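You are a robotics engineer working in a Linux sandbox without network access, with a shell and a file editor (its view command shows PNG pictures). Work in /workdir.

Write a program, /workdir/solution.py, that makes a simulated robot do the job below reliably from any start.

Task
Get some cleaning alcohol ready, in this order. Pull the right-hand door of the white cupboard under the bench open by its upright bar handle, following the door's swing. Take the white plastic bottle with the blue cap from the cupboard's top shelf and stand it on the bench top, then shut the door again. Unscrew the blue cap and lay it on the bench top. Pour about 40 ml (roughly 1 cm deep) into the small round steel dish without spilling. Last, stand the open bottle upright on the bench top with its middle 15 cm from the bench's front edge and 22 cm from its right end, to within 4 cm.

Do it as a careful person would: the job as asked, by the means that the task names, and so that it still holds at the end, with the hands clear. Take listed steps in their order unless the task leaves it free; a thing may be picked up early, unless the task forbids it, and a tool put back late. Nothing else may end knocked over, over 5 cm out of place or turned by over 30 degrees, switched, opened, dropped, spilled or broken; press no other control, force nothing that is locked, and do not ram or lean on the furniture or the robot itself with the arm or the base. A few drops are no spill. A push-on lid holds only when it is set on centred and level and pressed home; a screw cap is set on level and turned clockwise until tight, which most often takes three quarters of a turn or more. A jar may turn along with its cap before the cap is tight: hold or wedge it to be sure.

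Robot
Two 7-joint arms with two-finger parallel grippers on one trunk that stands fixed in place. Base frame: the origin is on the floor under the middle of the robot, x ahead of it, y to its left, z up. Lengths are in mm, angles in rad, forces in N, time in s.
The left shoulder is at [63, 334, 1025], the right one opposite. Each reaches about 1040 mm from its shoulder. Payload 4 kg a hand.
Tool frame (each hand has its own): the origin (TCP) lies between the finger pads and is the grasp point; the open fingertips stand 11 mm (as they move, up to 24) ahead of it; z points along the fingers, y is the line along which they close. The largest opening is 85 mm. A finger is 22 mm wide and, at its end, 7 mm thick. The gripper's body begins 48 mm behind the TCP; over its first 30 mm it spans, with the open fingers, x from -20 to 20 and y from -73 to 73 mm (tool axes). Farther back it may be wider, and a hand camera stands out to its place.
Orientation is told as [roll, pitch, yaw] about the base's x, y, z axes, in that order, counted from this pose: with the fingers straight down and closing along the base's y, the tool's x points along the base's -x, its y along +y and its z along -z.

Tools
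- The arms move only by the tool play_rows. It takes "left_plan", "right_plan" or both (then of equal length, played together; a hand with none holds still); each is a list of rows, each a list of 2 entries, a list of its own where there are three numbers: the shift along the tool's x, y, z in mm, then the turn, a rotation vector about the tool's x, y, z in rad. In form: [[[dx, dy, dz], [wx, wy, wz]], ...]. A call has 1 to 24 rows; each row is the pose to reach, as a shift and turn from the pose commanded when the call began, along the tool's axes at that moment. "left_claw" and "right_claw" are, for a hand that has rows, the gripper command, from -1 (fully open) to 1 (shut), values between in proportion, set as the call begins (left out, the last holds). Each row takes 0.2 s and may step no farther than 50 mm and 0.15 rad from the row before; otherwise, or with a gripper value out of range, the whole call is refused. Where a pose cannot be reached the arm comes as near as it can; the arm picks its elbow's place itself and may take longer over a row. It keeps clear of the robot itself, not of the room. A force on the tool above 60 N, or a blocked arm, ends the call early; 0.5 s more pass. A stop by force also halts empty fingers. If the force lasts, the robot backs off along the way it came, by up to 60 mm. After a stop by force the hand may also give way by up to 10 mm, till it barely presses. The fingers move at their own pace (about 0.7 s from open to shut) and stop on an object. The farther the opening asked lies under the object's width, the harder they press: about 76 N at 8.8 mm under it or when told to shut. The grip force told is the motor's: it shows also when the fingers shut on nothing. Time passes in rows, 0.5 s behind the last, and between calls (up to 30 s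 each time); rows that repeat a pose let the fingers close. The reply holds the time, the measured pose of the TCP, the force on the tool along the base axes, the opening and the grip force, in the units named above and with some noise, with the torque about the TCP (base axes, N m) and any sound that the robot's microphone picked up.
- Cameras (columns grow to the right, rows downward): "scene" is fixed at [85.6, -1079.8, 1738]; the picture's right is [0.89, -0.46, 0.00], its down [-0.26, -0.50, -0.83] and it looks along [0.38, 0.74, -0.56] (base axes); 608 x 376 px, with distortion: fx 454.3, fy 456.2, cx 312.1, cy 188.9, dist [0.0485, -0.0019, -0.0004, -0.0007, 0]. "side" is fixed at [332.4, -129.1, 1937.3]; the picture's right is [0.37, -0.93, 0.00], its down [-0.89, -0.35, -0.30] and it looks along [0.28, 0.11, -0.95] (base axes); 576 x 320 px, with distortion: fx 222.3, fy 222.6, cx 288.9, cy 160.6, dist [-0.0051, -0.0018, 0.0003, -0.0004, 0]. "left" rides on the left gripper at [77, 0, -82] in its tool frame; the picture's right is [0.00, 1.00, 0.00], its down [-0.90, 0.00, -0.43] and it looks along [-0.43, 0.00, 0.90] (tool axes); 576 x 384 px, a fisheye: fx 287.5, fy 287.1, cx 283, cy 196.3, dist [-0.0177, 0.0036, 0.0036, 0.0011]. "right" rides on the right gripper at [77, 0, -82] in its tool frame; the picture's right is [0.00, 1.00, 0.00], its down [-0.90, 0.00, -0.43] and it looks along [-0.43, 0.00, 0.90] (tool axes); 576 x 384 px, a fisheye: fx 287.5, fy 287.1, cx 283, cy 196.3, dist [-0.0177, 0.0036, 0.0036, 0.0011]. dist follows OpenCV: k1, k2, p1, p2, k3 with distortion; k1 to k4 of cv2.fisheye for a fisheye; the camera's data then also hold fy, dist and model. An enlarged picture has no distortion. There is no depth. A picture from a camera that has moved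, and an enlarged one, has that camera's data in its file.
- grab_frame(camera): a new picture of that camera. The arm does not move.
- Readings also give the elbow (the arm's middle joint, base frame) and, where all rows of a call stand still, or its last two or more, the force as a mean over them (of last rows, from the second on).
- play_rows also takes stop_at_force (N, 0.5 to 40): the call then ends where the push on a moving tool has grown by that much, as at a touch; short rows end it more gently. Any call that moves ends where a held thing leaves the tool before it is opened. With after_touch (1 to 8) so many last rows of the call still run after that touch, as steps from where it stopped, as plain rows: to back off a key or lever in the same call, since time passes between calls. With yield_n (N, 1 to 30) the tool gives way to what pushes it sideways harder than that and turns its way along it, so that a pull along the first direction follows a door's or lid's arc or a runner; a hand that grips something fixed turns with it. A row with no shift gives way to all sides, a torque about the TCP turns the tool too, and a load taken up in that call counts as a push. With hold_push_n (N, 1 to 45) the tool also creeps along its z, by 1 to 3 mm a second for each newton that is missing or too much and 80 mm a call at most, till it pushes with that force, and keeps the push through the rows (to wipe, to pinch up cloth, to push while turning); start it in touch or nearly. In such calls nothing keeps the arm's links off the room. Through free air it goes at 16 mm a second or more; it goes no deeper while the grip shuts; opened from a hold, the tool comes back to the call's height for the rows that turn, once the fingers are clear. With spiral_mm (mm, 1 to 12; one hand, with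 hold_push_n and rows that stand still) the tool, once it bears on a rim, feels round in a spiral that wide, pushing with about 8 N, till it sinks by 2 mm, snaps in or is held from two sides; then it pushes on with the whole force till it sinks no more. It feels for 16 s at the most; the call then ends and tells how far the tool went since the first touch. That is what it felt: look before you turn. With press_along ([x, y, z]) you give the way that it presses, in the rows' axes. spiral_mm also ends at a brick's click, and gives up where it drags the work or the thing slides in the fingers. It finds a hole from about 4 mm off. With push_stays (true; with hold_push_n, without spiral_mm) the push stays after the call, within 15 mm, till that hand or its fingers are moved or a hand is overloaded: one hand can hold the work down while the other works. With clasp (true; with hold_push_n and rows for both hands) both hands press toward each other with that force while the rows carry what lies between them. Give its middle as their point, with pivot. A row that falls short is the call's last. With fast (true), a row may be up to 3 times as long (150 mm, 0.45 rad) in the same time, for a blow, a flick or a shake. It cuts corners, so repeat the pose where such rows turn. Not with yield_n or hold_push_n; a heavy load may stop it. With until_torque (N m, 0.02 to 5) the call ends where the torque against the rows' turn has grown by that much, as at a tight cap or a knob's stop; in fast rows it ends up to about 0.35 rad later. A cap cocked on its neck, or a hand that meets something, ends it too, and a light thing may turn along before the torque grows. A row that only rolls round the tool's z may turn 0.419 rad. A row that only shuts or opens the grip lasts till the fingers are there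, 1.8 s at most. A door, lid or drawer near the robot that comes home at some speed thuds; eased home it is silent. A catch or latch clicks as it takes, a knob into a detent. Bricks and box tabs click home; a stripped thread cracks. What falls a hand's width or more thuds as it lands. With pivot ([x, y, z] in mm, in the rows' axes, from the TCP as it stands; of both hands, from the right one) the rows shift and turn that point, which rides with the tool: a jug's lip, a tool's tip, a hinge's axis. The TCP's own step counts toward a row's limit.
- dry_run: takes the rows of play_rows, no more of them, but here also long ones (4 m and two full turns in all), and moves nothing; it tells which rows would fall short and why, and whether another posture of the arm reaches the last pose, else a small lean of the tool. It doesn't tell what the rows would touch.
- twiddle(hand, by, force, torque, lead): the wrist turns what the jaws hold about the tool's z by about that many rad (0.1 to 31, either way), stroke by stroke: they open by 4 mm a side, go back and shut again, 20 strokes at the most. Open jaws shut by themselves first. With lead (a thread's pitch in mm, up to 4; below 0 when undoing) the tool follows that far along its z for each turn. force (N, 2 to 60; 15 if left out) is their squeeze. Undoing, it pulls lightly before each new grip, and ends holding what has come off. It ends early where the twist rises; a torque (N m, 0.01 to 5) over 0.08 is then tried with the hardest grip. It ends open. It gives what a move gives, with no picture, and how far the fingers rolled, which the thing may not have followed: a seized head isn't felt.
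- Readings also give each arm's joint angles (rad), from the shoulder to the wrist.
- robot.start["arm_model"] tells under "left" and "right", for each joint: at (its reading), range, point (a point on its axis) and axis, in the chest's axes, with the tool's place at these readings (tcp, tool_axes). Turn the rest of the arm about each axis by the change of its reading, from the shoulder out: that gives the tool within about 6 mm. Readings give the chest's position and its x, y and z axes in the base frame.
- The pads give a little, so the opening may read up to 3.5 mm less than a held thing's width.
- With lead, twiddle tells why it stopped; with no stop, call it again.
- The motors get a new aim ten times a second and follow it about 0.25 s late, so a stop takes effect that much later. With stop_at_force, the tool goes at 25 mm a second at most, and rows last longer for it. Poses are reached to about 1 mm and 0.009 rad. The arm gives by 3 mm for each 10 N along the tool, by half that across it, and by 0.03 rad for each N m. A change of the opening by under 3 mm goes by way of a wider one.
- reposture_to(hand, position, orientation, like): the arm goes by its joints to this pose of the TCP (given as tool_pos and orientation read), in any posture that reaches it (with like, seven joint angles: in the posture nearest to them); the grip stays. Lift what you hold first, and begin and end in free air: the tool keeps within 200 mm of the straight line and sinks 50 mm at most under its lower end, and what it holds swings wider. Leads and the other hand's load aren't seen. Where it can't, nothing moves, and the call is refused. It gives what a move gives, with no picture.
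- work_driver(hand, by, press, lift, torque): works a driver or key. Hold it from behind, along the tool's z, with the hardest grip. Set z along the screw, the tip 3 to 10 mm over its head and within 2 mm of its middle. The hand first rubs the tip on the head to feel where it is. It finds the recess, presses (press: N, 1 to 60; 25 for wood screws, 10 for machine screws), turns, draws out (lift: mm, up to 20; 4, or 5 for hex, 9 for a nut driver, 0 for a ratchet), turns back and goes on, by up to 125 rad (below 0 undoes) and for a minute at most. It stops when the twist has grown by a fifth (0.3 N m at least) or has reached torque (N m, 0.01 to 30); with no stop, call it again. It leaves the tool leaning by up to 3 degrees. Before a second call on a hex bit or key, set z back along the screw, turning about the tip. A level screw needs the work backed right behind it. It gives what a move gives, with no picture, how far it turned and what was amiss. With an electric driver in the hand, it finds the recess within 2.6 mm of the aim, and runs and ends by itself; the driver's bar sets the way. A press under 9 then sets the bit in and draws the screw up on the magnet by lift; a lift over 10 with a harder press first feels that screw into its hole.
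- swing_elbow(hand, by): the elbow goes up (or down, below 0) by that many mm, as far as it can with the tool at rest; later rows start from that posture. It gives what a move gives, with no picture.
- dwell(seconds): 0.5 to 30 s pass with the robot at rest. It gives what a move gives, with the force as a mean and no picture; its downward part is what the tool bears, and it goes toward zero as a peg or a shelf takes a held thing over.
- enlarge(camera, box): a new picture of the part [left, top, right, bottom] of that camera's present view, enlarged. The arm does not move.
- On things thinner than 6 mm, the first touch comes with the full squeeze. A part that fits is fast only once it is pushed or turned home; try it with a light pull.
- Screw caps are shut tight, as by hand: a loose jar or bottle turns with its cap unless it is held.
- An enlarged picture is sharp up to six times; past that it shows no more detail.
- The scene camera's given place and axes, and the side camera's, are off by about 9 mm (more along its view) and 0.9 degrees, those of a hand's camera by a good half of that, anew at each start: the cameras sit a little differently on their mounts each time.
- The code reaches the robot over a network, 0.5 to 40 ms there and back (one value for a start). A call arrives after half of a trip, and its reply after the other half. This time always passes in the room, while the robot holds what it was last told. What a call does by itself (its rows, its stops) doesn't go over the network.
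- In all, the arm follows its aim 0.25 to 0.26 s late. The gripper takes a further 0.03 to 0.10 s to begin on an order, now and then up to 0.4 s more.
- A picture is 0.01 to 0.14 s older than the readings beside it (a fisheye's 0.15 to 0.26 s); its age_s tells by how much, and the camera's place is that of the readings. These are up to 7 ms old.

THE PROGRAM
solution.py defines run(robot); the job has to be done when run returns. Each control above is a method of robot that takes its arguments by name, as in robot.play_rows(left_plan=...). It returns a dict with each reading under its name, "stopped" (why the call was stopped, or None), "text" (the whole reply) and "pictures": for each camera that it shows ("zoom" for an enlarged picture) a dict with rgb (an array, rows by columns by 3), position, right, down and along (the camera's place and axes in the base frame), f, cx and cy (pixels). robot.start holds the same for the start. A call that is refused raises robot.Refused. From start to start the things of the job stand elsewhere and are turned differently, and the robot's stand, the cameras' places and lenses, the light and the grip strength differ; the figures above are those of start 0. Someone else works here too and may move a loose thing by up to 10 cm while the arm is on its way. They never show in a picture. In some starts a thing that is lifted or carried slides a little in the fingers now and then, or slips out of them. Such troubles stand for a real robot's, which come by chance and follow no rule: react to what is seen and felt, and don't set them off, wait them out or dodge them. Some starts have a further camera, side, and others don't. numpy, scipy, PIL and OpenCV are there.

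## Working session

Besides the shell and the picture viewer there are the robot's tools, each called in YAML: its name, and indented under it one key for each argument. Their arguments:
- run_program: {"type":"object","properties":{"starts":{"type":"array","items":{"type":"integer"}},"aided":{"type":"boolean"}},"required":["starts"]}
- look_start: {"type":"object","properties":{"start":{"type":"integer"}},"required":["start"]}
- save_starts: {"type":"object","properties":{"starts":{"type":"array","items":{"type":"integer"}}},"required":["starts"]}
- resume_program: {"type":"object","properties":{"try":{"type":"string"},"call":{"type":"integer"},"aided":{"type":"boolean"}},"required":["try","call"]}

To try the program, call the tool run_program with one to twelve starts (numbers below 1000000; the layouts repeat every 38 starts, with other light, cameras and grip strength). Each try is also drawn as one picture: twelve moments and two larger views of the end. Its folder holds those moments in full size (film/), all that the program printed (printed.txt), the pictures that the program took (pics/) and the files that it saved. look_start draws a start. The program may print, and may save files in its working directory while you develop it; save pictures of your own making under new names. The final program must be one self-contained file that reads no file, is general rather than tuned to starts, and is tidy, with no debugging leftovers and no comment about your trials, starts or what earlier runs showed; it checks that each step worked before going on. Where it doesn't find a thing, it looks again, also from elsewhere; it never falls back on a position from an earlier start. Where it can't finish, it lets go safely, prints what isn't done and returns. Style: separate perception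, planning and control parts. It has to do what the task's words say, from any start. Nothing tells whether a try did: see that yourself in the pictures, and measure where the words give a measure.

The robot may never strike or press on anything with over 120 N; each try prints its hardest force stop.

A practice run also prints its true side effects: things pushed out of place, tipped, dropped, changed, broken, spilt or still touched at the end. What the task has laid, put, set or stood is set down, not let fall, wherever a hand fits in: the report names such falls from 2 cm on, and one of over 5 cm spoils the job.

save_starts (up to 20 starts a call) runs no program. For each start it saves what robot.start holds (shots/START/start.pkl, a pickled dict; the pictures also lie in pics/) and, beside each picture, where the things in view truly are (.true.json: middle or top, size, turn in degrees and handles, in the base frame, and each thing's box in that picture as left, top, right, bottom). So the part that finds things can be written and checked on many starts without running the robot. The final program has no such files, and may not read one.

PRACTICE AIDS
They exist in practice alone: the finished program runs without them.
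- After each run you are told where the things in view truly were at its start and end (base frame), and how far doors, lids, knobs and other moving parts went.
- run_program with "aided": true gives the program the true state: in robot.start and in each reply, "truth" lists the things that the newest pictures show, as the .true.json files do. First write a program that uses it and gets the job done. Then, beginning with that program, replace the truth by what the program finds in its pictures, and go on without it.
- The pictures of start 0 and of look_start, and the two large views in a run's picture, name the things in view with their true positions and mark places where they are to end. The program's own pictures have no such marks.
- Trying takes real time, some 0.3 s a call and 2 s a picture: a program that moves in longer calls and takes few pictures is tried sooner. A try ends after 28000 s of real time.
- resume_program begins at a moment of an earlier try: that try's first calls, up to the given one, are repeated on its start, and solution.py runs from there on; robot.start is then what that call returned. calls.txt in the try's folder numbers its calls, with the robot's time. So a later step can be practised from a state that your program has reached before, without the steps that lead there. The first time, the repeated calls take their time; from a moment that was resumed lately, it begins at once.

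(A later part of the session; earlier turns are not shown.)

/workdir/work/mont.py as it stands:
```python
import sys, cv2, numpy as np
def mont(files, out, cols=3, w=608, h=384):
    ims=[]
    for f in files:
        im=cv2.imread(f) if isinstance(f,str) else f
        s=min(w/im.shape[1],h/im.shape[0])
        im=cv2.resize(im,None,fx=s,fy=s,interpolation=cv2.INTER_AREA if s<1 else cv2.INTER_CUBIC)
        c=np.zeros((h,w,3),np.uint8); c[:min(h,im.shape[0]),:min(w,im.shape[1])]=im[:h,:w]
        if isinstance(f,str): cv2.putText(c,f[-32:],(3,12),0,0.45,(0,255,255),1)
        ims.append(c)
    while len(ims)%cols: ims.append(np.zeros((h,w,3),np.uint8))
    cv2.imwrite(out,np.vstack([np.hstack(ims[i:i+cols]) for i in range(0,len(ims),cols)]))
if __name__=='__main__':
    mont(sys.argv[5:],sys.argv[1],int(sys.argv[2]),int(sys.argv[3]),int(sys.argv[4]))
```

```bash
cd /workdir && cat > work/layouts.py <<'E'
import json,pickle,sys,glob,numpy as np
def load():
  out={}
  for i in sorted(int(p.split('/')[-1]) for p in glob.glob('/workdir/shots/*')):
    s=pickle.load(open(f'/workdir/shots/{i}/start.pkl','rb'))
    T={}
    for c in s['pictures']:
        for t in json.load(open(f'/workdir/shots/{i}/pics/000_{c}.true.json'))['things']: T[t['name']]=t
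    out[i]=(s,T)
  return out
if __name__=='__main__':
  for i,(s,T) in load().items():
    b=T['repair bench']; d=T['right bench cupboard door']; a=np.radians(b['yaw']+90)
    R=np.array([[np.cos(a),-np.sin(a)],[np.sin(a),np.cos(a)]])
    p=np.array(d['pivot'][:2]); di=T.get('steel dish')
    print(i,len(s['pictures']),'yaw',b['yaw']+90,'piv',d['pivot'],'h',(R.T@(np.array(d['handles'][0][:2])-p)).round(),'now',d['now'],'dish',di and di['centre'],di and (R.T@(np.array(di['centre'][:2])-p)+[60,47]).round(), di and di['size'],[k for k in T if k not in ('repair bench','steel dish','right bench cupboard door')], s['pictures']['scene']['position'],s['pictures']['left']['f'],s['pictures']['left']['rgb'].shape, s['pictures']['left'].get('model'))
E
python3 work/layouts.py
```

```text
0 4 yaw 0.0 piv [710.0, -373.0, 527.0] h [-38. 252.] now 0.0 dish [748.0, 129.0, 956.0] [ 98. 549.] [82.0, 80.0, 32.0] [] [   85.6 -1079.8  1738. ] 287.5 (384, 576, 3) fisheye
1 4 yaw 0.0 piv [760.0, -324.0, 527.0] h [-38. 252.] now 0.0 dish [888.0, -56.0, 956.0] [188. 315.] [82.0, 80.0, 32.0] [] [ 164.3  813.  1421.5] 287.5 (384, 576, 3) fisheye
2 4 yaw 0.0 piv [560.0, -174.0, 527.0] h [-38. 252.] now 0.0 dish [552.0, 345.0, 956.0] [ 52. 566.] [82.0, 80.0, 32.0] [] [ 296.4 -755.1 1503.9] 287.5 (384, 576, 3) fisheye
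3 4 yaw 0.0 piv [660.0, -324.0, 527.0] h [-38. 252.] now 0.0 dish [722.0, 108.0, 956.0] [122. 479.] [82.0, 80.0, 32.0] [] [  -28.8 -1037.2  1700.5] 287.5 (384, 576, 3) fisheye
4 4 yaw 0.0 piv [710.0, -374.0, 527.0] h [-38. 252.] now 0.0 dish [859.0, -105.0, 956.0] [209. 316.] [82.0, 80.0, 32.0] [] [ 129.1 -984.7 1856.3] 287.5 (384, 576, 3) fisheye
5 4 yaw 0.0 piv [660.0, -274.0, 527.0] h [-38. 252.] now 0.0 dish [743.0, 133.0, 956.0] [143. 454.] [82.0, 80.0, 32.0] [] [   8.5 1084.5 2293.3] 287.5 (384, 576, 3) fisheye
6 4 yaw 45.0 piv [731.0, 273.0, 527.0] h [-37. 252.] now 0.0 dish [542.0, 694.0, 956.0] [224. 478.] [82.0, 80.0, 32.0] [] [-420.8  839.1 1412.3] 287.5 (384, 576, 3) fisheye
7 4 yaw 0.0 piv [710.0, -324.0, 527.0] h [-38. 252.] now 0.0 dish [700.0, -50.0, 956.0] [ 50. 321.] [82.0, 80.0, 32.0] [] [ 136.6 -598.8 1672. ] 287.5 (384, 576, 3) fisheye
8 4 yaw 0.0 piv [560.0, -374.0, 527.0] h [-38. 252.] now 0.0 dish [637.0, -102.0, 956.0] [137. 319.] [82.0, 80.0, 32.0] ['brass tip cleaner', 'board brush'] [  88.  -607.3 1722.7] 287.5 (384, 576, 3) fisheye
9 4 yaw 0.0 piv [710.0, -374.0, 527.0] h [-38. 252.] now 0.0 dish [866.0, -30.0, 956.0] [216. 391.] [82.0, 80.0, 32.0] [] [  10.3 -924.8 1854.9] 287.5 (384, 576, 3) fisheye
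10 4 yaw 0.0 piv [610.0, -224.0, 527.0] h [-38. 252.] now 0.0 dish [691.0, 166.0, 956.0] [141. 437.] [82.0, 80.0, 32.0] [] [ 132.3  826.1 1570.2] 287.5 (384, 576, 3) fisheye
11 4 yaw 0.0 piv [660.0, -273.0, 527.0] h [-38. 252.] now 0.0 dish [830.0, 217.0, 956.0] [230. 537.] [82.0, 80.0, 32.0] [] [ 262.6 -528.3 1763.1] 287.5 (384, 576, 3) fisheye
12 4 yaw 0.0 piv [610.0, -324.0, 527.0] h [-38. 252.] now 0.0 dish [704.0, 51.0, 956.0] [154. 422.] [82.0, 80.0, 32.0] [] [  76.2 -865.2 1947. ] 287.5 (384, 576, 3) fisheye
13 4 yaw 0.0 piv [760.0, -324.0, 527.0] h [-38. 252.] now 0.0 dish [874.0, -68.0, 956.0] [174. 303.] [82.0, 80.0, 32.0] [] [ 109.  1048.  1707.6] 287.5 (384, 576, 3) fisheye
14 4 yaw 0.0 piv [660.0, -274.0, 527.0] h [-38. 252.] now 0.0 dish [700.0, 119.0, 956.0] [100. 440.] [82.0, 80.0, 32.0] [] [ 154.1  843.4 1512.7] 287.5 (384, 576, 3) fisheye
15 4 yaw 0.0 piv [610.0, -223.0, 527.0] h [-38. 252.] now 0.0 dish [729.0, 324.0, 956.0] [179. 594.] [82.0, 80.0, 32.0] [] [ 130.3 -775.7 1966.1] 287.5 (384, 576, 3) fisheye
16 4 yaw 0.0 piv [660.0, -274.0, 527.0] h [-38. 252.] now 0.0 dish [762.0, 132.0, 956.0] [162. 453.] [82.0, 80.0, 32.0] [] [ 193.4 -589.7 1707.4] 287.5 (384, 576, 3) fisheye
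17 4 yaw 0.0 piv [710.0, -373.0, 527.0] h [-38. 252.] now 0.0 dish [826.0, -7.0, 956.0] [176. 413.] [82.0, 80.0, 32.0] [] [ 284.8 -931.4 1414.3] 287.5 (384, 576, 3) fisheye
18 4 yaw 0.0 piv [610.0, -224.0, 527.0] h [-38. 252.] now 0.0 dish [648.0, 335.0, 956.0] [ 98. 606.] [82.0, 80.0, 32.0] [] [ 261.  -712.3 1382.9] 287.5 (384, 576, 3) fisheye
19 4 yaw 0.0 piv [660.0, -274.0, 527.0] h [-38. 252.] now 0.0 dish [698.0, 65.0, 956.0] [ 98. 386.] [82.0, 80.0, 32.0] [] [ 122.6 -851.2 1926.2] 287.5 (384, 576, 3) fisheye
20 4 yaw 0.0 piv [610.0, -224.0, 527.0] h [-38. 252.] now 0.0 dish [698.0, 263.0, 956.0] [148. 534.] [82.0, 80.0, 32.0] [] [ -73.   950.5 1889.7] 287.5 (384, 576, 3) fisheye
21 4 yaw 0.0 piv [660.0, -273.0, 527.0] h [-38. 252.] now 0.0 dish [654.0, 200.0, 956.0] [ 54. 520.] [82.0, 80.0, 32.0] [] [ 200.3 -708.6 1593.8] 287.5 (384, 576, 3) fisheye
22 4 yaw 0.0 piv [660.0, -274.0, 527.0] h [-38. 252.] now 0.0 dish [671.0, 10.0, 956.0] [ 71. 331.] [82.0, 80.0, 32.0] [] [ 101.5  790.6 1546.4] 287.5 (384, 576, 3) fisheye
23 4 yaw 0.0 piv [560.0, -373.0, 527.0] h [-38. 252.] now 0.0 dish [669.0, 14.0, 956.0] [169. 434.] [82.0, 80.0, 32.0] [] [   24.  -1212.6  1568.1] 287.5 (384, 576, 3) fisheye
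24 4 yaw 0.0 piv [610.0, -224.0, 527.0] h [-38. 252.] now 0.0 dish [590.0, -76.0, 956.0] [ 40. 195.] [82.0, 80.0, 32.0] [] [  151.8 -1039.9  1662.1] 287.5 (384, 576, 3) fisheye
25 4 yaw 0.0 piv [710.0, -323.0, 527.0] h [-38. 252.] now 0.0 dish [834.0, -64.0, 956.0] [184. 306.] [82.0, 80.0, 32.0] [] [ 327.7 -812.6 1543.7] 287.5 (384, 576, 3) fisheye
26 4 yaw 0.0 piv [660.0, -373.0, 527.0] h [-38. 252.] now 0.0 dish [755.0, 211.0, 956.0] [155. 631.] [82.0, 80.0, 32.0] [] [ -247.  -1365.8  1891.8] 287.5 (384, 576, 3) fisheye
27 4 yaw 0.0 piv [560.0, -273.0, 527.0] h [-38. 252.] now 0.0 dish [706.0, 273.0, 956.0] [206. 593.] [82.0, 80.0, 32.0] [] [  147.6 -1004.   1811.1] 287.5 (384, 576, 3) fisheye
28 4 yaw 0.0 piv [610.0, -324.0, 527.0] h [-38. 252.] now 0.0 dish [653.0, 152.0, 956.0] [103. 523.] [82.0, 80.0, 32.0] [] [ 106.5 -737.6 2052.1] 287.5 (384, 576, 3) fisheye
29 4 yaw 0.0 piv [660.0, -373.0, 527.0] h [-38. 252.] now 0.0 dish [795.0, -70.0, 956.0] [195. 350.] [82.0, 80.0, 32.0] [] [ 208.6 -739.6 1640.9] 287.5 (384, 576, 3) fisheye
30 4 yaw 0.0 piv [660.0, -374.0, 527.0] h [-38. 252.] now 0.0 dish [724.0, 125.0, 956.0] [124. 546.] [82.0, 80.0, 32.0] [] [  57.4 -855.6 1412.1] 287.5 (384, 576, 3) fisheye
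31 4 yaw 45.0 piv [731.0, 273.0, 527.0] h [-37. 252.] now 0.0 dish [605.0, 576.0, 956.0] [185. 350.] [82.0, 80.0, 32.0] [] [ 750.2 -193.8 1718.5] 287.5 (384, 576, 3) fisheye
32 4 yaw 0.0 piv [560.0, -274.0, 527.0] h [-38. 252.] now 0.0 dish [706.0, 76.0, 956.0] [206. 397.] [82.0, 80.0, 32.0] [] [  48.4 -779.3 1988. ] 287.5 (384, 576, 3) fisheye
33 4 yaw 0.0 piv [560.0, -273.0, 527.0] h [-38. 252.] now 0.0 dish [615.0, 322.0, 956.0] [115. 642.] [82.0, 80.0, 32.0] [] [ 246.   884.9 1539.5] 287.5 (384, 576, 3) fisheye
34 4 yaw 0.0 piv [710.0, -323.0, 527.0] h [-38. 252.] now 0.0 dish [691.0, 116.0, 956.0] [ 41. 486.] [82.0, 80.0, 32.0] [] [ 189.5 -644.1 1665.8] 287.5 (384, 576, 3) fisheye
35 4 yaw 0.0 piv [710.0, -373.0, 527.0] h [-38. 252.] now 0.0 dish [723.0, -66.0, 956.0] [ 73. 354.] [82.0, 80.0, 32.0] [] [  15.2 -605.1 1608.3] 287.5 (384, 576, 3) fisheye
36 4 yaw 0.0 piv [710.0, -324.0, 527.0] h [-38. 252.] now 0.0 dish [725.0, -32.0, 956.0] [ 75. 339.] [82.0, 80.0, 32.0] [] [ 220.2 -842.9 1455.9] 287.5 (384, 576, 3) fisheye
37 4 yaw 45.0 piv [695.0, 309.0, 527.0] h [-38. 252.] now 0.0 dish [473.0, 538.0, 956.0] [ 65. 366.] [82.0, 80.0, 32.0] [] [ 634.7 -265.4 1673.9] 287.5 (384, 576, 3) fisheye
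38 4 yaw 0.0 piv [710.0, -373.0, 527.0] h [-38. 252.] now 0.0 dish [748.0, 129.0, 956.0] [ 98. 549.] [82.0, 80.0, 32.0] [] [ 434.1  857.2 1447.6] 287.5 (384, 576, 3) fisheye
44 4 yaw 45.0 piv [731.0, 273.0, 527.0] h [-37. 252.] now 0.0 dish [542.0, 694.0, 956.0] [224. 478.] [82.0, 80.0, 32.0] [] [-394.2  623.4 1570. ] 287.5 (384, 576, 3) fisheye
```

```bash
cd /workdir && cat > work/base0.py <<'E'
import numpy as np, pickle, time
from scipy.spatial.transform import Rotation as Rot
R0=np.diag([-1.,1,-1])
def rotv(v): return Rot.from_rotvec(v).as_matrix()
def logR(R): return Rot.from_matrix(R).as_rotvec()
def rz(a): return rotv([0,0,a])
def rpy2R(o): return Rot.from_euler('xyz',o).as_matrix()@R0
def R2rpy(R):
    import warnings
    with warnings.catch_warnings():
        warnings.simplefilter('ignore')
        return Rot.from_matrix(R@R0).as_euler('xyz')
def aim(yaw,dip,roll=0):
    """fingers point along yaw, dip below the horizon; camera above for roll 0"""
    z=np.array([np.cos(yaw)*np.cos(dip),np.sin(yaw)*np.cos(dip),-np.sin(dip)])
    x=np.array([np.cos(yaw)*np.sin(dip),np.sin(yaw)*np.sin(dip),np.cos(dip)])
    return np.c_[x,np.cross(z,x),z]@rz(roll)
class Kin:
    def __init__(s,m,chest):
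        s.at=np.array(m['at']); s.lo,s.hi=np.array(m['range']).T
        s.pt=np.array(m['point'])+chest; s.ax=np.array(m['axis']); s.ax/=np.linalg.norm(s.ax,axis=1)[:,None]
        s.tcp=np.array(m['tcp'])+chest; s.R=np.array(m['tool_axes']).T
        s.K=np.array([[[0,-a[2],a[1]],[a[2],0,-a[0]],[-a[1],a[0],0]] for a in s.ax]); s.K2=s.K@s.K
    def fk(s,q):
        d=q-s.at; E=np.eye(3)+np.sin(d)[:,None,None]*s.K+(1-np.cos(d))[:,None,None]*s.K2
        R=np.eye(3);t=np.zeros(3);P=np.zeros((7,3));A=np.zeros((7,3))
        for i in range(7):
            P[i]=R@s.pt[i]+t;A[i]=R@s.ax[i]
            R=R@E[i]; t=P[i]-R@s.pt[i]
        return R@s.tcp+t,R@s.R,P,A
    def ik(s,p,R,q,it=60):
        q=np.array(q,float)
        for _ in range(it):
            pp,RR,P,A=s.fk(q)
            e=np.r_[(p-pp)/300,logR(R@RR.T)]
            if np.abs(e).max()<1e-3: return q,True
            J=np.vstack([np.cross(A,pp-P).T/300,A.T])
            dq=J.T@np.linalg.solve(J@J.T+1e-3*np.eye(6),e)
            q=np.clip(q+dq*min(1,0.4/np.abs(dq).max()),s.lo+.03,s.hi-.03)
        return q,False
class Bot:
    def __init__(s,robot):
        s.r=robot; s.last=robot.start; s.cmd={h:s.pose(h) for h in('left','right')}; s.truth={}; s.n=0
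        s.note(robot.start)
    def note(s,r):
        if 'left_tool_pos' in r: s.last=r
        t=r.get('truth')
        if t:
            for x in (t['things'] if isinstance(t,dict) and 'things' in t else t): s.truth[x['name']]=x
        return r
    def pose(s,h): return np.array(s.last[h+'_tool_pos']),rpy2R(s.last[h+'_orientation'])
    def q(s,h): return np.array(s.last[h+'_joint angles'])
    def brief(s,h,tag=''):
        r=s.last; print(tag,r['t'],h,r[h+'_tool_pos'],r[h+'_orientation'],'F',r[h+'_contact_force'],r[h+'_ft_torque'],'w',r[h+'_width'],r[h+'_grip_force'],'q',r[h+'_joint angles'],'el',r[h+'_elbow'],r['stopped'],r.get('sound'))
    def path(s,h,poses,claw=None,step=40,turn=.13,hold=0,**kw):
        W=[];p0,R0_=s.cmd[h]
        for p,R in poses:
            p=np.array(p,float);w=logR(R0_.T@R);n=max(1,int(np.ceil(max(np.linalg.norm(p-p0)/step,np.linalg.norm(w)/turn))))
            W+=[(p0+(p-p0)*k/n,R0_@rotv(w*k/n)) for k in range(1,n+1)];p0,R0_=p,R
        W+=[(p0,R0_)]*hold
        while W:
            C,W=W[:24],W[24:];p0,R0_=s.cmd[h]
            a={h+'_plan':[[(R0_.T@(p-p0)).tolist(),logR(R0_.T@R).tolist()] for p,R in C]}
            if claw is not None:a[h+'_claw']=claw
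            r=s.note(s.r.play_rows(**a,**kw)); s.cmd[h]=C[-1]
            s.brief(h,'path err %.1f'%np.linalg.norm(s.pose(h)[0]-C[-1][0]))
            if r['stopped'] or 'yield_n' in kw:
                s.cmd[h]=s.pose(h)
            if r['stopped']: print(r['text']); return r
        return r
    def repost(s,h,p,R,like=None):
        a=dict(hand=h,position=[float(x) for x in p],orientation=R2rpy(R).tolist())
        if like is not None:a['like']=[float(x) for x in like]
        r=s.note(s.r.reposture_to(**a)); s.cmd[h]=(np.array(p,float),R); s.brief(h,'repost'); return r
    def grab(s,c):
        r=s.note(s.r.grab_frame(camera=c)); return r
E
cat > work/e1.py <<'E'
def run(robot):
    b=Bot(robot); print(robot.start.get('truth'))
    d=b.truth['right bench cupboard door']; H=np.array(d['handles'][0]); P=np.array(d['pivot']); P[2]=H[2]
    h='right'
    t=time.time()
    r=b.path(h,[(b.cmd[h][0]+[0,0,10],b.cmd[h][1])]); print(time.time()-t,r['text'],list(r),list(r['pictures']))
    r=robot.dry_run(right_plan=[[[0,0,0],[0,0,1.5]],[[0,0,0],[0,0,3.1]],[[900,0,0],[0,0,3.1]]]); print(r)
    R=aim(0,np.radians(20))
    r=b.repost(h,H+[-150,-60,250],aim(0,np.radians(50))); print(r['text'])
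    b.grab(h)
    b.path(h,[(H-R[:,2]*120,R)]); r=b.grab(h); print(r['text'],list(r)); b.grab('scene')
    b.path(h,[(H-R[:,2]*40,R)],claw=0.1); b.grab(h)
    b.path(h,[(H,R)],step=10); b.path(h,[],hold=4,claw=1); b.grab(h)
    for a0 in range(0,90,15):
        r=b.path(h,[(P+rz(np.radians(a))@(H-P),rz(np.radians(a))@R) for a in np.arange(a0+3,a0+16,3)])
        if a0==0: print(r['text'])
        if r['stopped']: break
    b.grab('scene'); b.grab('side'); 
    h='left'
    b.repost(h,H+[-250,100,250],aim(-.5,np.radians(50)))
    b.path(h,[(H+[-200,-60,0],aim(-.3,np.radians(20)))]); b.grab(h); b.grab('scene')
    b.path(h,[(H+[-80,-90,-50],aim(-.1,np.radians(0)))]); r=b.grab(h); b.grab('scene')
    r=robot.enlarge(camera='left',box=[140,60,430,260]); print({k:v for k,v in r['pictures']['zoom'].items() if k!='rgb'},r['pictures']['zoom']['rgb'].shape)
    for s in (1,5,30):
        print(robot.dwell(seconds=s)['text'])
    for t in b.truth.values(): print(t)
E
cat work/base0.py work/e1.py > solution.py
```

```text
(no output)
```

run_program:
  starts: [38]
  aided: true

```text
start 38: the program ran to its end; ended at 71 s after 31 calls; force stops 2, the hardest at 60 N; side effects: cupboard door2 is still touched; picture: runs/003_start38/film.png
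truly, at the start (base frame, mm): right bench cupboard door middle [719.0, -224.0, 529.0], turned to 0.0 degrees (shut 0.0, open 108.0); repair bench top [920.0, 310.0, 940.0], turned -90.0 degrees; steel dish middle [748.0, 129.0, 956.0], turned -169.0 degrees
truly, at the end (base frame, mm): right bench cupboard door middle [606.0, -266.0, 529.0], turned to 47.6 degrees (shut 0.0, open 108.0); alcohol bottle middle [805.0, -177.0, 611.0], turned -83.0 degrees; repair bench top [920.0, 310.0, 940.0], turned -90.0 degrees; steel dish middle [748.0, 129.0, 956.0], turned -169.0 degrees; lid middle [805.0, -177.0, 681.0], turned -84.0 degrees; left bench cupboard door middle [719.0, 74.0, 529.0], turned to 0.0 degrees (shut 0.0, open 108.0)
truly, parts that move: right bench cupboard door turns from 0 (shut) to 108 (open) degrees: 0 at the start, 0 to 47.6 on the way, 47.6 at the end; left bench cupboard door turns from 0 (shut) to 108 (open) degrees: 0 at the start, 0 to 0 on the way, 0 at the end
 0.02]
right_width: 11.6
right_grip_force: 66.5
right_joint angles: [-3.074, -1.375, -2.389, 2.3, 1.164, -2.063, 0.042]
right_elbow: [470.9, -286.9, 1102.5]
chest position: [-0.1, -0.1, 1024.8]
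chest axes: [[1.0, 0.0, 0.0], [0.0, 1.0, 0.0], [0.0, 0.0, 1.0]]
stops so far: 2, the hardest at 60 N
t: 71.1
left_tool_pos: [484.7, -166.5, 793.0]
left_orientation: [-0.005, 1.239, 2.85]
left_contact_force: [-0.1, 0.2, 0.0]
left_mean force: [0.02, 0.04, -0.02]
left_ft_torque: [-0.03, 0.0, -0.03]
left_width: 85.2
left_grip_force: 0.0
left_joint angles: [-1.607, -1.208, -2.623, 1.815, -1.018, -0.742, -0.122]
left_elbow: [58.6, -66.0, 1172.1]
right_tool_pos: [498.9, -230.9, 782.3]
right_orientation: [0.002, 1.218, -2.272]
right_contact_force: [1.6, 0.3, 0.2]
right_mean force: [0.11, 0.25, 0.42]
right_ft_torque: [-0.31, 0.8, 0.08]
right_width: 11.6
right_grip_force: 66.7
right_joint angles: [-3.074, -1.375, -2.389, 2.3, 1.164, -2.063, 0.042]
right_elbow: [470.9, -286.9, 1102.5]
chest position: [-0.1, -0.1, 1024.8]
chest axes: [[1.0, 0.0, 0.0], [0.0, 1.0, 0.0], [0.0, 0.0, 1.0]]
stops so far: 2, the hardest at 60 N
{'name': 'right bench cupboard door', 'centre': [606.0, -266.0, 529.0], 'handles': [[499.0, -231.0, 782.0]], 'moves': 'turns', 'axis': [0.0, 0.0, 1.0], 'pivot': [710.0, -373.0, 527.0], 'now': 47.4, 'shut_open': [0.0, 108.0]}
{'name': 'repair bench', 'top': [920.0, 310.0, 940.0], 'size': [1360.0, 480.0], 'yaw': -90.0}
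{'name': 'steel dish', 'centre': [748.0, 129.0, 956.0], 'size': [82.0, 80.0, 32.0], 'yaw': -169.0, 'tilt': 0, 'foot_top_z': [940.0, 972.0]}
{'name': 'board brush', 'centre': [944.0, -152.0, 948.0], 'size': [140.0, 14.0, 17.0], 'yaw': -86.0, 'tilt': 0, 'foot_top_z': [940.0, 957.0]}
{'name': 'propeller', 'centre': [949.0, -292.0, 942.0], 'size': [52.0, 57.0, 5.0], 'yaw': -90.0, 'tilt': 0, 'foot_top_z': [940.0, 945.0]}
{'name': 'left bench cupboard door', 'centre': [719.0, 74.0, 529.0], 'handles': [[672.0, -28.0, 782.0]], 'moves': 'turns', 'axis': [0.0, 0.0, -1.0], 'pivot': [710.0, 224.0, 527.0], 'now': 0.0, 'shut_open': [0.0, 108.0]}
{'name': 'brass tip cleaner', 'centre': [980.0, -45.0, 957.0], 'size': [66.0, 64.0, 35.0], 'yaw': -90.0, 'tilt': 0, 'foot_top_z': [940.0, 975.0]}
{'name': 'alcohol bottle', 'centre': [805.0, -177.0, 611.0], 'size': [52.0, 52.0, 148.0], 'yaw': -83.0, 'tilt': 0, 'foot_top_z': [537.0, 685.0]}
{'name': 'lid', 'centre': [805.0, -177.0, 681.0], 'size': [30.0, 30.0, 16.0], 'yaw': -84.0, 'tilt': 0, 'foot_top_z': [673.0, 689.0]}
```

```bash
cd /workdir/runs/003_start38 && ls . pics film; grep -v -E '^(left_|right_|chest)' printed.txt | cut -c1-420 | head -70; grep 'mean force' printed.txt; head -20 calls.txt | cut -c1-200
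```

```text
.:
calls.txt
film
film.png
pics
printed.txt
solution.py

film:
00_0s.png
01_8s.png
02_11s.png
03_17s.png
04_22s.png
05_23s.png
06_29s.png
07_33s.png
08_34s.png
09_41s.png
10_71s.png
11_71s.png

pics:
000_left.json
000_left.png
000_right.json
000_right.png
000_scene.json
000_scene.png
000_side.json
000_side.png
005_right.json
005_right.png
007_right.json
007_right.png
008_scene.json
008_scene.png
010_right.json
010_right.png
013_right.json
013_right.png
022_scene.json
022_scene.png
023_side.json
023_side.png
027_left.json
027_left.png
028_scene.json
028_scene.png
030_left.json
030_left.png
031_scene.json
031_scene.png
032_zoom.json
032_zoom.png
[{'name': 'right bench cupboard door', 'centre': [719.0, -224.0, 529.0], 'handles': [[672.0, -121.0, 782.0]], 'moves': 'turns', 'axis': [0.0, 0.0, 1.0], 'pivot': [710.0, -373.0, 527.0], 'now': 0.0, 'shut_open': [0.0, 108.0]}, {'name': 'repair bench', 'top': [920.0, 310.0, 940.0], 'size': [1360.0, 480.0], 'yaw': -90.0}, {'name': 'steel dish', 'centre': [748.0, 129.0, 956.0], 'size': [82.0, 80.0, 32.0], 'yaw': -169.0, 
path err 1.2 1.3 right [388.6, -243.6, 1192.9] [0.0, 0.0, 0.0] F [-0.3, 0.1, 0.3] [-0.01, 0.02, -0.01] w 85.3 0.0 q [-0.759, 0.297, -1.421, 1.286, 0.3, 1.799, 2.555] el [136.5, -420.0, 1429.0] None None
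1.3368251323699951 t: 1.3
right joints allow a turn about the tool's z of: [5.934, -0.873]
{'stopped': None, 'text': 'right hand would fall short: row 3 (row 3: joint 3, 6 at its end (1 is at the shoulder); short by 40.0 mm and 0.0 rad; no clear posture reaches the last pose from here; it does with the tool turned by [-0.017, 0.262, 0.0] rad about the base axes)', 'right hand would fall short': 'row 3 (row 3: joint 3, 6 at its end (1 is at the shoulder); short by 40.0 mm and 0.0 rad; no clear posture reach
repost 8.1 right [521.9, -181.2, 1032.3] [0.0, 0.7, 3.14] F [1.0, -0.5, 0.4] [0.03, -0.01, 0.03] w 85.3 0.0 q [-1.524, -0.499, -1.536, 2.037, -0.831, 0.51, 0.419] el [39.6, -124.5, 1391.6] None None
t: 8.1
path err 2.3 11.2 right [560.8, -121.3, 824.7] [-0.009, 1.222, 3.129] F [-0.5, 0.7, 0.4] [0.01, -0.03, 0.01] w 85.3 0.0 q [-2.084, -1.094, -2.681, 2.306, -0.6, -1.11, -0.483] el [227.3, 6.5, 1214.6] None None
taken ['stopped', 'text', 'taken', 'truth', 'pictures']
path err 3.3 12.3 right [636.8, -119.9, 793.7] [-0.007, 1.224, 3.135] F [0.0, 0.5, -0.2] [-0.01, 0.04, -0.01] w 37.9 0.1 q [-2.166, -1.196, -2.595, 2.091, -0.499, -0.991, -0.515] el [265.0, 5.5, 1176.7] None None
path err 0.9 13.6 right [672.7, -120.5, 782.1] [-0.007, 1.224, 3.133] F [1.1, 0.4, -0.1] [0.02, -0.03, 0.01] w 37.9 0.1 q [-2.222, -1.227, -2.587, 1.986, -0.471, -0.941, -0.501] el [288.8, -0.2, 1161.3] None None
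path err 0.8 15.3 right [672.7, -121.4, 782.0] [-0.002, 1.223, 3.136] F [0.4, -3.1, 1.1] [0.22, 0.09, 0.42] w 11.6 66.3 q [-2.222, -1.227, -2.585, 1.986, -0.471, -0.939, -0.499] el [288.8, -0.2, 1161.3] None None
path err 0.7 16.8 right [608.2, -140.1, 782.0] [-0.005, 1.225, -2.882] F [3.4, -5.2, -0.5] [-0.03, 0.31, 0.28] w 11.6 66.7 q [-2.344, -1.288, -2.548, 2.269, -0.087, -1.456, -0.642] el [332.4, -26.4, 1138.5] None None
t: 16.8
right joints allow a turn about the tool's z of: [2.967, -2.618]
path err 0.8 18.3 right [551.9, -173.8, 781.9] [-0.004, 1.225, -2.62] F [1.9, -2.8, 1.9] [-0.25, 0.14, -0.08] w 11.6 66.4 q [-2.536, -1.468, -2.356, 2.407, 0.284, -2.009, -0.625] el [395.1, -79.6, 1063.7] None None
path err 0.4 20.1 right [505.3, -221.6, 782.2] [0.009, 1.223, -2.339] F [3.1, -1.7, 0.3] [-0.08, 0.23, 0.17] w 11.6 66.8 q [-3.051, -1.37, -2.452, 2.351, 1.054, -2.049, 0.037] el [471.4, -275.3, 1104.9] None None
path err 62.0 21.6 right [502.6, -225.6, 782.3] [0.003, 1.222, -2.325] F [-0.4, 0.7, -0.5] [0.07, -0.24, 0.06] w 11.6 67.1 q [-3.061, -1.375, -2.431, 2.339, 1.089, -2.059, 0.042] el [470.7, -281.0, 1098.6] None None
path err 124.9 22.3 right [501.1, -227.7, 782.3] [0.0, 1.22, -2.319] F [-1.0, -0.2, -4.3] [0.36, -0.16, -0.01] w 11.6 66.4 q [-3.067, -1.377, -2.419, 2.332, 1.108, -2.061, 0.044] el [474.4, -281.8, 1101.2] None None
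path err 186.7 23.0 right [500.1, -229.1, 782.1] [0.0, 1.22, -2.308] F [-3.7, 1.2, -4.5] [0.33, -0.28, -0.27] w 11.6 67.1 q [-3.07, -1.377, -2.41, 2.325, 1.124, -2.063, 0.044] el [473.0, -283.3, 1100.0] None None
repost 29.4 left [422.2, -21.0, 1031.7] [-0.002, 0.695, 2.644] F [1.0, 0.2, -0.3] [-0.01, -0.02, 0.03] w 85.1 0.1 q [-1.166, -0.487, -1.627, 1.995, -0.859, 0.517, 0.482] el [-34.0, 147.9, 1392.0] None None
path err 23.7 32.7 left [469.4, -168.1, 801.7] [0.005, 1.177, 2.834] F [-1.4, 2.0, 0.4] [-0.07, -0.01, -0.1] w 85.8 0.2 q [-1.611, -1.133, -2.642, 1.861, -0.972, -0.695, -0.105] el [54.9, -52.1, 1201.5] stopped in row 8 (left hand): the force on the tool passed its limit at 60 N (the readings are from after the stop); the commanded pose is now the measured one None
t: 32.7
left joints allow a turn about the tool's z of: [0.698, -3.142]
stops so far: 1, the hardest at 60 N
stopped in row 8 (left hand): the force on the tool passed its limit at 60 N (the readings are from after the stop); the commanded pose is now the measured one
path err 131.2 33.6 left [484.7, -166.5, 793.0] [0.003, 1.239, 2.854] F [-0.3, -0.2, -1.0] [0.0, 0.0, 0.01] w 85.2 0.2 q [-1.611, -1.206, -2.625, 1.819, -1.005, -0.745, -0.133] el [58.2, -62.9, 1173.1] stopped in row 3 (left hand): the force on the tool passed its limit at 60 N (the readings are from after the stop); the commanded pose is now the measured one None
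t: 33.6
left joints allow a turn about the tool's z of: [1.222, -3.142]
stops so far: 2, the hardest at 60 N
stopped in row 3 (left hand): the force on the tool passed its limit at 60 N (the readings are from after the stop); the commanded pose is now the measured one
{'position': array([ 435.6, -152.4,  892.4]), 'right': array([-0.2862, -0.9581,  0.001 ]), 'down': array([-0.6704,  0.1995, -0.7147]), 'along': array([ 0.6846, -0.2052, -0.6994]), 'f': 471.7, 'cx': 282.9, 'cy': 364.9, 'age_s': 0.185} (576, 576, 3)
t: 35.1
stops so far: 2, the hardest at 60 N
t: 40.6
stops so far: 2, the hardest at 60 N
t: 71.1
stops so far: 2, the hardest at 60 N
{'name': 'right bench cupboard door', 'centre': [606.0, -266.0, 529.0], 'handles': [[499.0, -231.0, 782.0]], 'moves': 'turns', 'axis': [0.0, 0.0, 1.0], 'pivot': [710.0, -373.0, 527.0], 'now': 47.4, 'shut_open': [0.0, 108.0]}
{'name': 'repair bench', 'top': [920.0, 310.0, 940.0], 'size': [1360.0, 480.0], 'yaw': -90.0}
{'name': 'steel dish', 'centre': [748.0, 129.0, 956.0], 'size': [82.0, 80.0, 32.0], 'yaw': -169.0, 'tilt': 0, 'foot_top_z': [940.0, 972.0]}
{'name': 'board brush', 'centre': [944.0, -152.0, 948.0], 'size': [140.0, 14.0, 17.0], 'yaw': -86.0, 'tilt': 0, 'foot_top_z': [940.0, 957.0]}
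{'name': 'propeller', 'centre': [949.0, -292.0, 942.0], 'size': [52.0, 57.0, 5.0], 'yaw': -90.0, 'tilt': 0, 'foot_top_z': [940.0, 945.0]}
{'name': 'left bench cupboard door', 'centre': [719.0, 74.0, 529.0], 'handles': [[672.0, -28.0, 782.0]], 'moves': 'turns', 'axis': [0.0, 0.0, -1.0], 'pivot': [710.0, 224.0, 527.0], 'now': 0.0, 'shut_open': [0.0, 108.0]}
{'name': 'brass tip cleaner', 'centre': [980.0, -45.0, 957.0], 'size': [66.0, 64.0, 35.0], 'yaw': -90.0, 'tilt': 0, 'foot_top_z': [940.0, 975.0]}
{'name': 'alcohol bottle', 'centre': [805.0, -177.0, 611.0], 'size': [52.0, 52.0, 148.0], 'yaw': -83.0, 'tilt': 0, 'foot_top_z': [537.0, 685.0]}
{'name': 'lid', 'centre': [805.0, -177.0, 681.0], 'size': [30.0, 30.0, 16.0], 'yaw': -84.0, 'tilt': 0, 'foot_top_z': [673.0, 689.0]}
left_mean force: [-0.06, 0.15, 0.12]
right_mean force: [-0.91, 0.88, -0.16]
left_mean force: [-0.03, 0.07, -0.06]
right_mean force: [0.02, 0.28, 0.44]
left_mean force: [0.02, 0.04, -0.02]
right_mean force: [0.11, 0.25, 0.42]
1 1.3 s play_rows
2 1.3 s dry_run
3 8.1 s reposture_to
4 8.1 s grab_frame
5 11.2 s play_rows
6 11.2 s grab_frame
7 11.2 s grab_frame
8 12.3 s play_rows
9 12.3 s grab_frame
10 13.6 s play_rows
11 15.3 s play_rows
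12 15.3 s grab_frame
13 16.8 s play_rows
14 18.3 s play_rows
15 20.1 s play_rows
16 21.6 s play_rows
17 22.3 s play_rows
18 23.0 s play_rows
19 23.0 s grab_frame
20 23.0 s grab_frame
```

View /workdir/runs/003_start38/film.png

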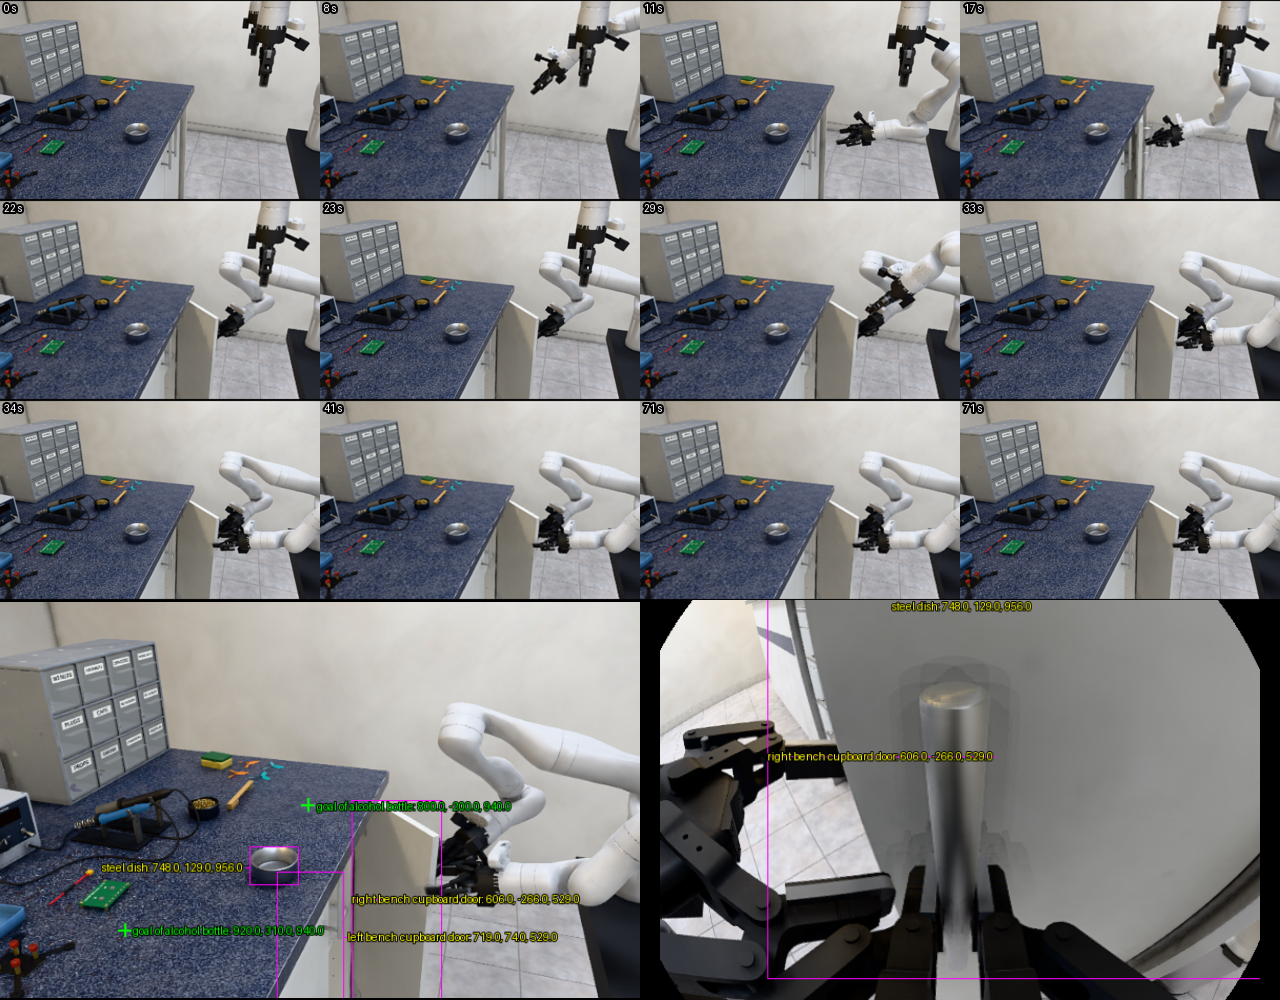

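```bash
cd /workdir/runs/003_start38/pics && python3 /workdir/work/mont.py /workdir/work/m.png 3 576 384 005_right.png 007_right.png 010_right.png 023_side.png 027_left.png 030_left.png; cat 005_right.json; cat 032_zoom.json
```

```text
{"position": [528.7, -182.1, 1144.3], "right": [-0.0013, -1.0, 0.0007], "down": [-0.9672, 0.001, -0.254], "along": [0.254, -0.0009, -0.9672], "f": 287.5, "cx": 283.0, "cy": 196.3, "fy": 287.1, "dist": [-0.0177, 0.0036, 0.0036, 0.0011], "model": "fisheye", "age_s": 0.153}{"position": [435.6, -152.4, 892.4], "right": [-0.2862, -0.9581, 0.001], "down": [-0.6704, 0.1995, -0.7147], "along": [0.6846, -0.2052, -0.6994], "f": 471.7, "cx": 282.9, "cy": 364.9, "age_s": 0.185}
```

View /workdir/work/m.png

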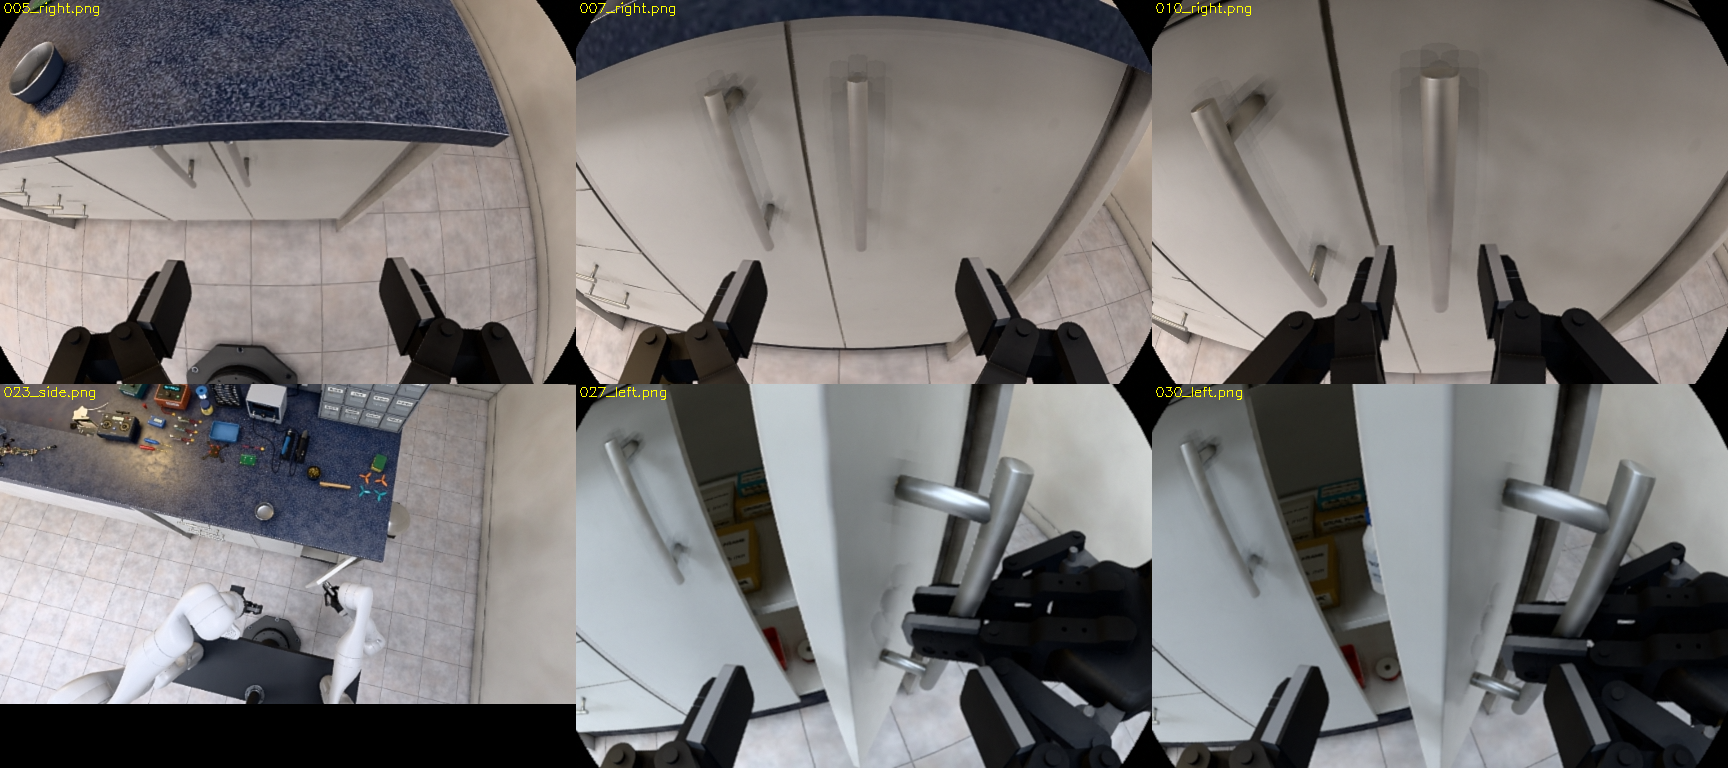

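```bash
cd /workdir && cat > work/cam.py <<'E'
import numpy as np, cv2, json
class Cam:
    def __init__(s,d):
        s.p=np.array(d['position'],float); s.R=np.c_[d['right'],d['down'],d['along']].astype(float)
        s.K=np.array([[d['f'],0,d['cx']],[0,d.get('fy',d['f']),d['cy']],[0,0,1.]]); s.fish=d.get('model')=='fisheye'
        s.D=np.array(d.get('dist',[0,0,0,0,0]),float); s.rgb=d.get('rgb')
    def proj(s,X):
        Y=(np.atleast_2d(X)-s.p)@s.R
        if s.fish:
            r=np.hypot(Y[:,0],Y[:,1]); th=np.arctan2(r,Y[:,2]); k=s.D
            td=th*(1+k[0]*th**2+k[1]*th**4+k[2]*th**6+k[3]*th**8); xy=Y[:,:2]*(td/np.maximum(r,1e-9))[:,None]
            return xy*[s.K[0,0],s.K[1,1]]+s.K[:2,2]
        o=cv2.projectPoints(Y,np.zeros(3),np.zeros(3),s.K,s.D)[0][:,0]; o[(Y[:,2]<1)|(np.hypot(Y[:,0],Y[:,1])>2*Y[:,2])]=np.nan
        return o
    def ray(s,uv):
        uv=np.array(uv,float).reshape(-1,1,2)
        xy=(cv2.fisheye.undistortPoints(uv,s.K,s.D) if s.fish else cv2.undistortPoints(uv,s.K,s.D))[:,0]
        d=np.c_[xy,np.ones(len(xy))]@s.R.T; return d/np.linalg.norm(d,axis=1)[:,None]
    def hit(s,uv,v,ax=2):
        d=s.ray(uv); return s.p+d*((v-s.p[ax])/d[:,ax])[:,None]
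def loadcam(f):
    f=f.replace('.png','').replace('.json',''); d=json.load(open(f+'.json')); d['rgb']=cv2.imread(f+'.png')[:,:,::-1].copy(); return Cam(d)
def tri(obs):
    A=np.zeros((3,3));b=np.zeros(3)
    for c,uv in obs:
        d=c.ray(uv)[0];M=np.eye(3)-np.outer(d,d);A+=M;b+=M@c.p
    return np.linalg.solve(A,b)
def line(im,c,a,b,col=(0,255,255),sc=1):
    P=c.proj(np.linspace(a,b,30)); P=P[np.isfinite(P).all(1)&(np.abs(P)<3000).all(1)]
    if len(P)>1: cv2.polylines(im,[(((P+.5)*sc-.5)*16).astype(np.int32)],False,col,1,cv2.LINE_AA,4)
def box(im,c,lo,hi,col=(0,255,255),sc=1,T=lambda x:x):
    import itertools
    C=list(itertools.product((0,1),repeat=3)); B=np.array([lo,hi],float)
    for a,b in itertools.combinations(C,2):
        if sum(x!=y for x,y in zip(a,b))==1: line(im,c,T(B[a,range(3)]),T(B[b,range(3)]),col,sc)
E
cat > /tmp/t.py <<'E'
import sys; sys.path.insert(0,'/workdir/work')
from base0 import *
from cam import *
from mont import mont
s=pickle.load(open('shots/38/start.pkl','rb')); K=Kin(s['arm_model']['right'],np.array(s['chest position']))
print(K.at)
Q=np.array([[-1.524, -0.499, -1.536, 2.037, -0.831, 0.51, 0.419],[-2.084, -1.094, -2.681, 2.306, -0.6, -1.11, -0.483],[-2.166, -1.196, -2.595, 2.091, -0.499, -0.991, -0.515],[-2.222, -1.227, -2.585, 1.986, -0.471, -0.939, -0.499],[-2.344, -1.288, -2.548, 2.269, -0.087, -1.456, -0.642],[-2.536, -1.468, -2.356, 2.407, 0.284, -2.009, -0.625]])
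for a,b in zip(Q,Q[1:]):
    p0,Ra=K.fk(a)[:2];p1,Rb,P,_=K.fk(b);q=a;w=logR(Ra.T@Rb)
    for t in np.linspace(0,1,12): q,ok=K.ik(p0+(p1-p0)*t,Ra@rotv(w*t),q)
    print(p1.round(1),P[3].round(),(q-b).round(3))
ims=[]
for i,cn in((0,'side'),(0,'left'),(0,'right'),(2,'scene'),(5,'scene'),(8,'scene')):
    c=loadcam(f'shots/{i}/pics/000_{cn}'); im=c.rgb[:,:,::-1].copy()
    box(im,c,[-120,-410,720],[140,410,740]); line(im,c,[0,0,0],[0,0,720]); line(im,c,[-70,0,740],[-70,0,1500]); ims.append(im)
mont(ims,'work/m.png',3)
E
python3 /tmp/t.py
```

```text
[-0.77039  0.29793 -1.42419  1.31877  0.30089  1.76854  2.55534]
[ 560.6 -122.2  824.3] [ 229.    5. 1215.] [-0.187  0.046 -0.242  0.007 -0.047 -0.147  0.187]
[ 636.7 -120.6  792.9] [ 266.    5. 1176.] [-0.046  0.021 -0.062  0.002 -0.015 -0.034  0.062]
[ 672.8 -121.9  782.1] [ 287.   -4. 1163.] [-0.     0.    -0.001  0.    -0.    -0.     0.001]
[ 608.1 -140.2  782.2] [ 331.  -28. 1139.] [ 0.002 -0.001  0.002  0.    -0.     0.001 -0.004]
[ 551.3 -174.2  781.5] [ 395.  -78. 1063.] [-0.002  0.002 -0.003  0.001  0.001  0.001  0.003]
```

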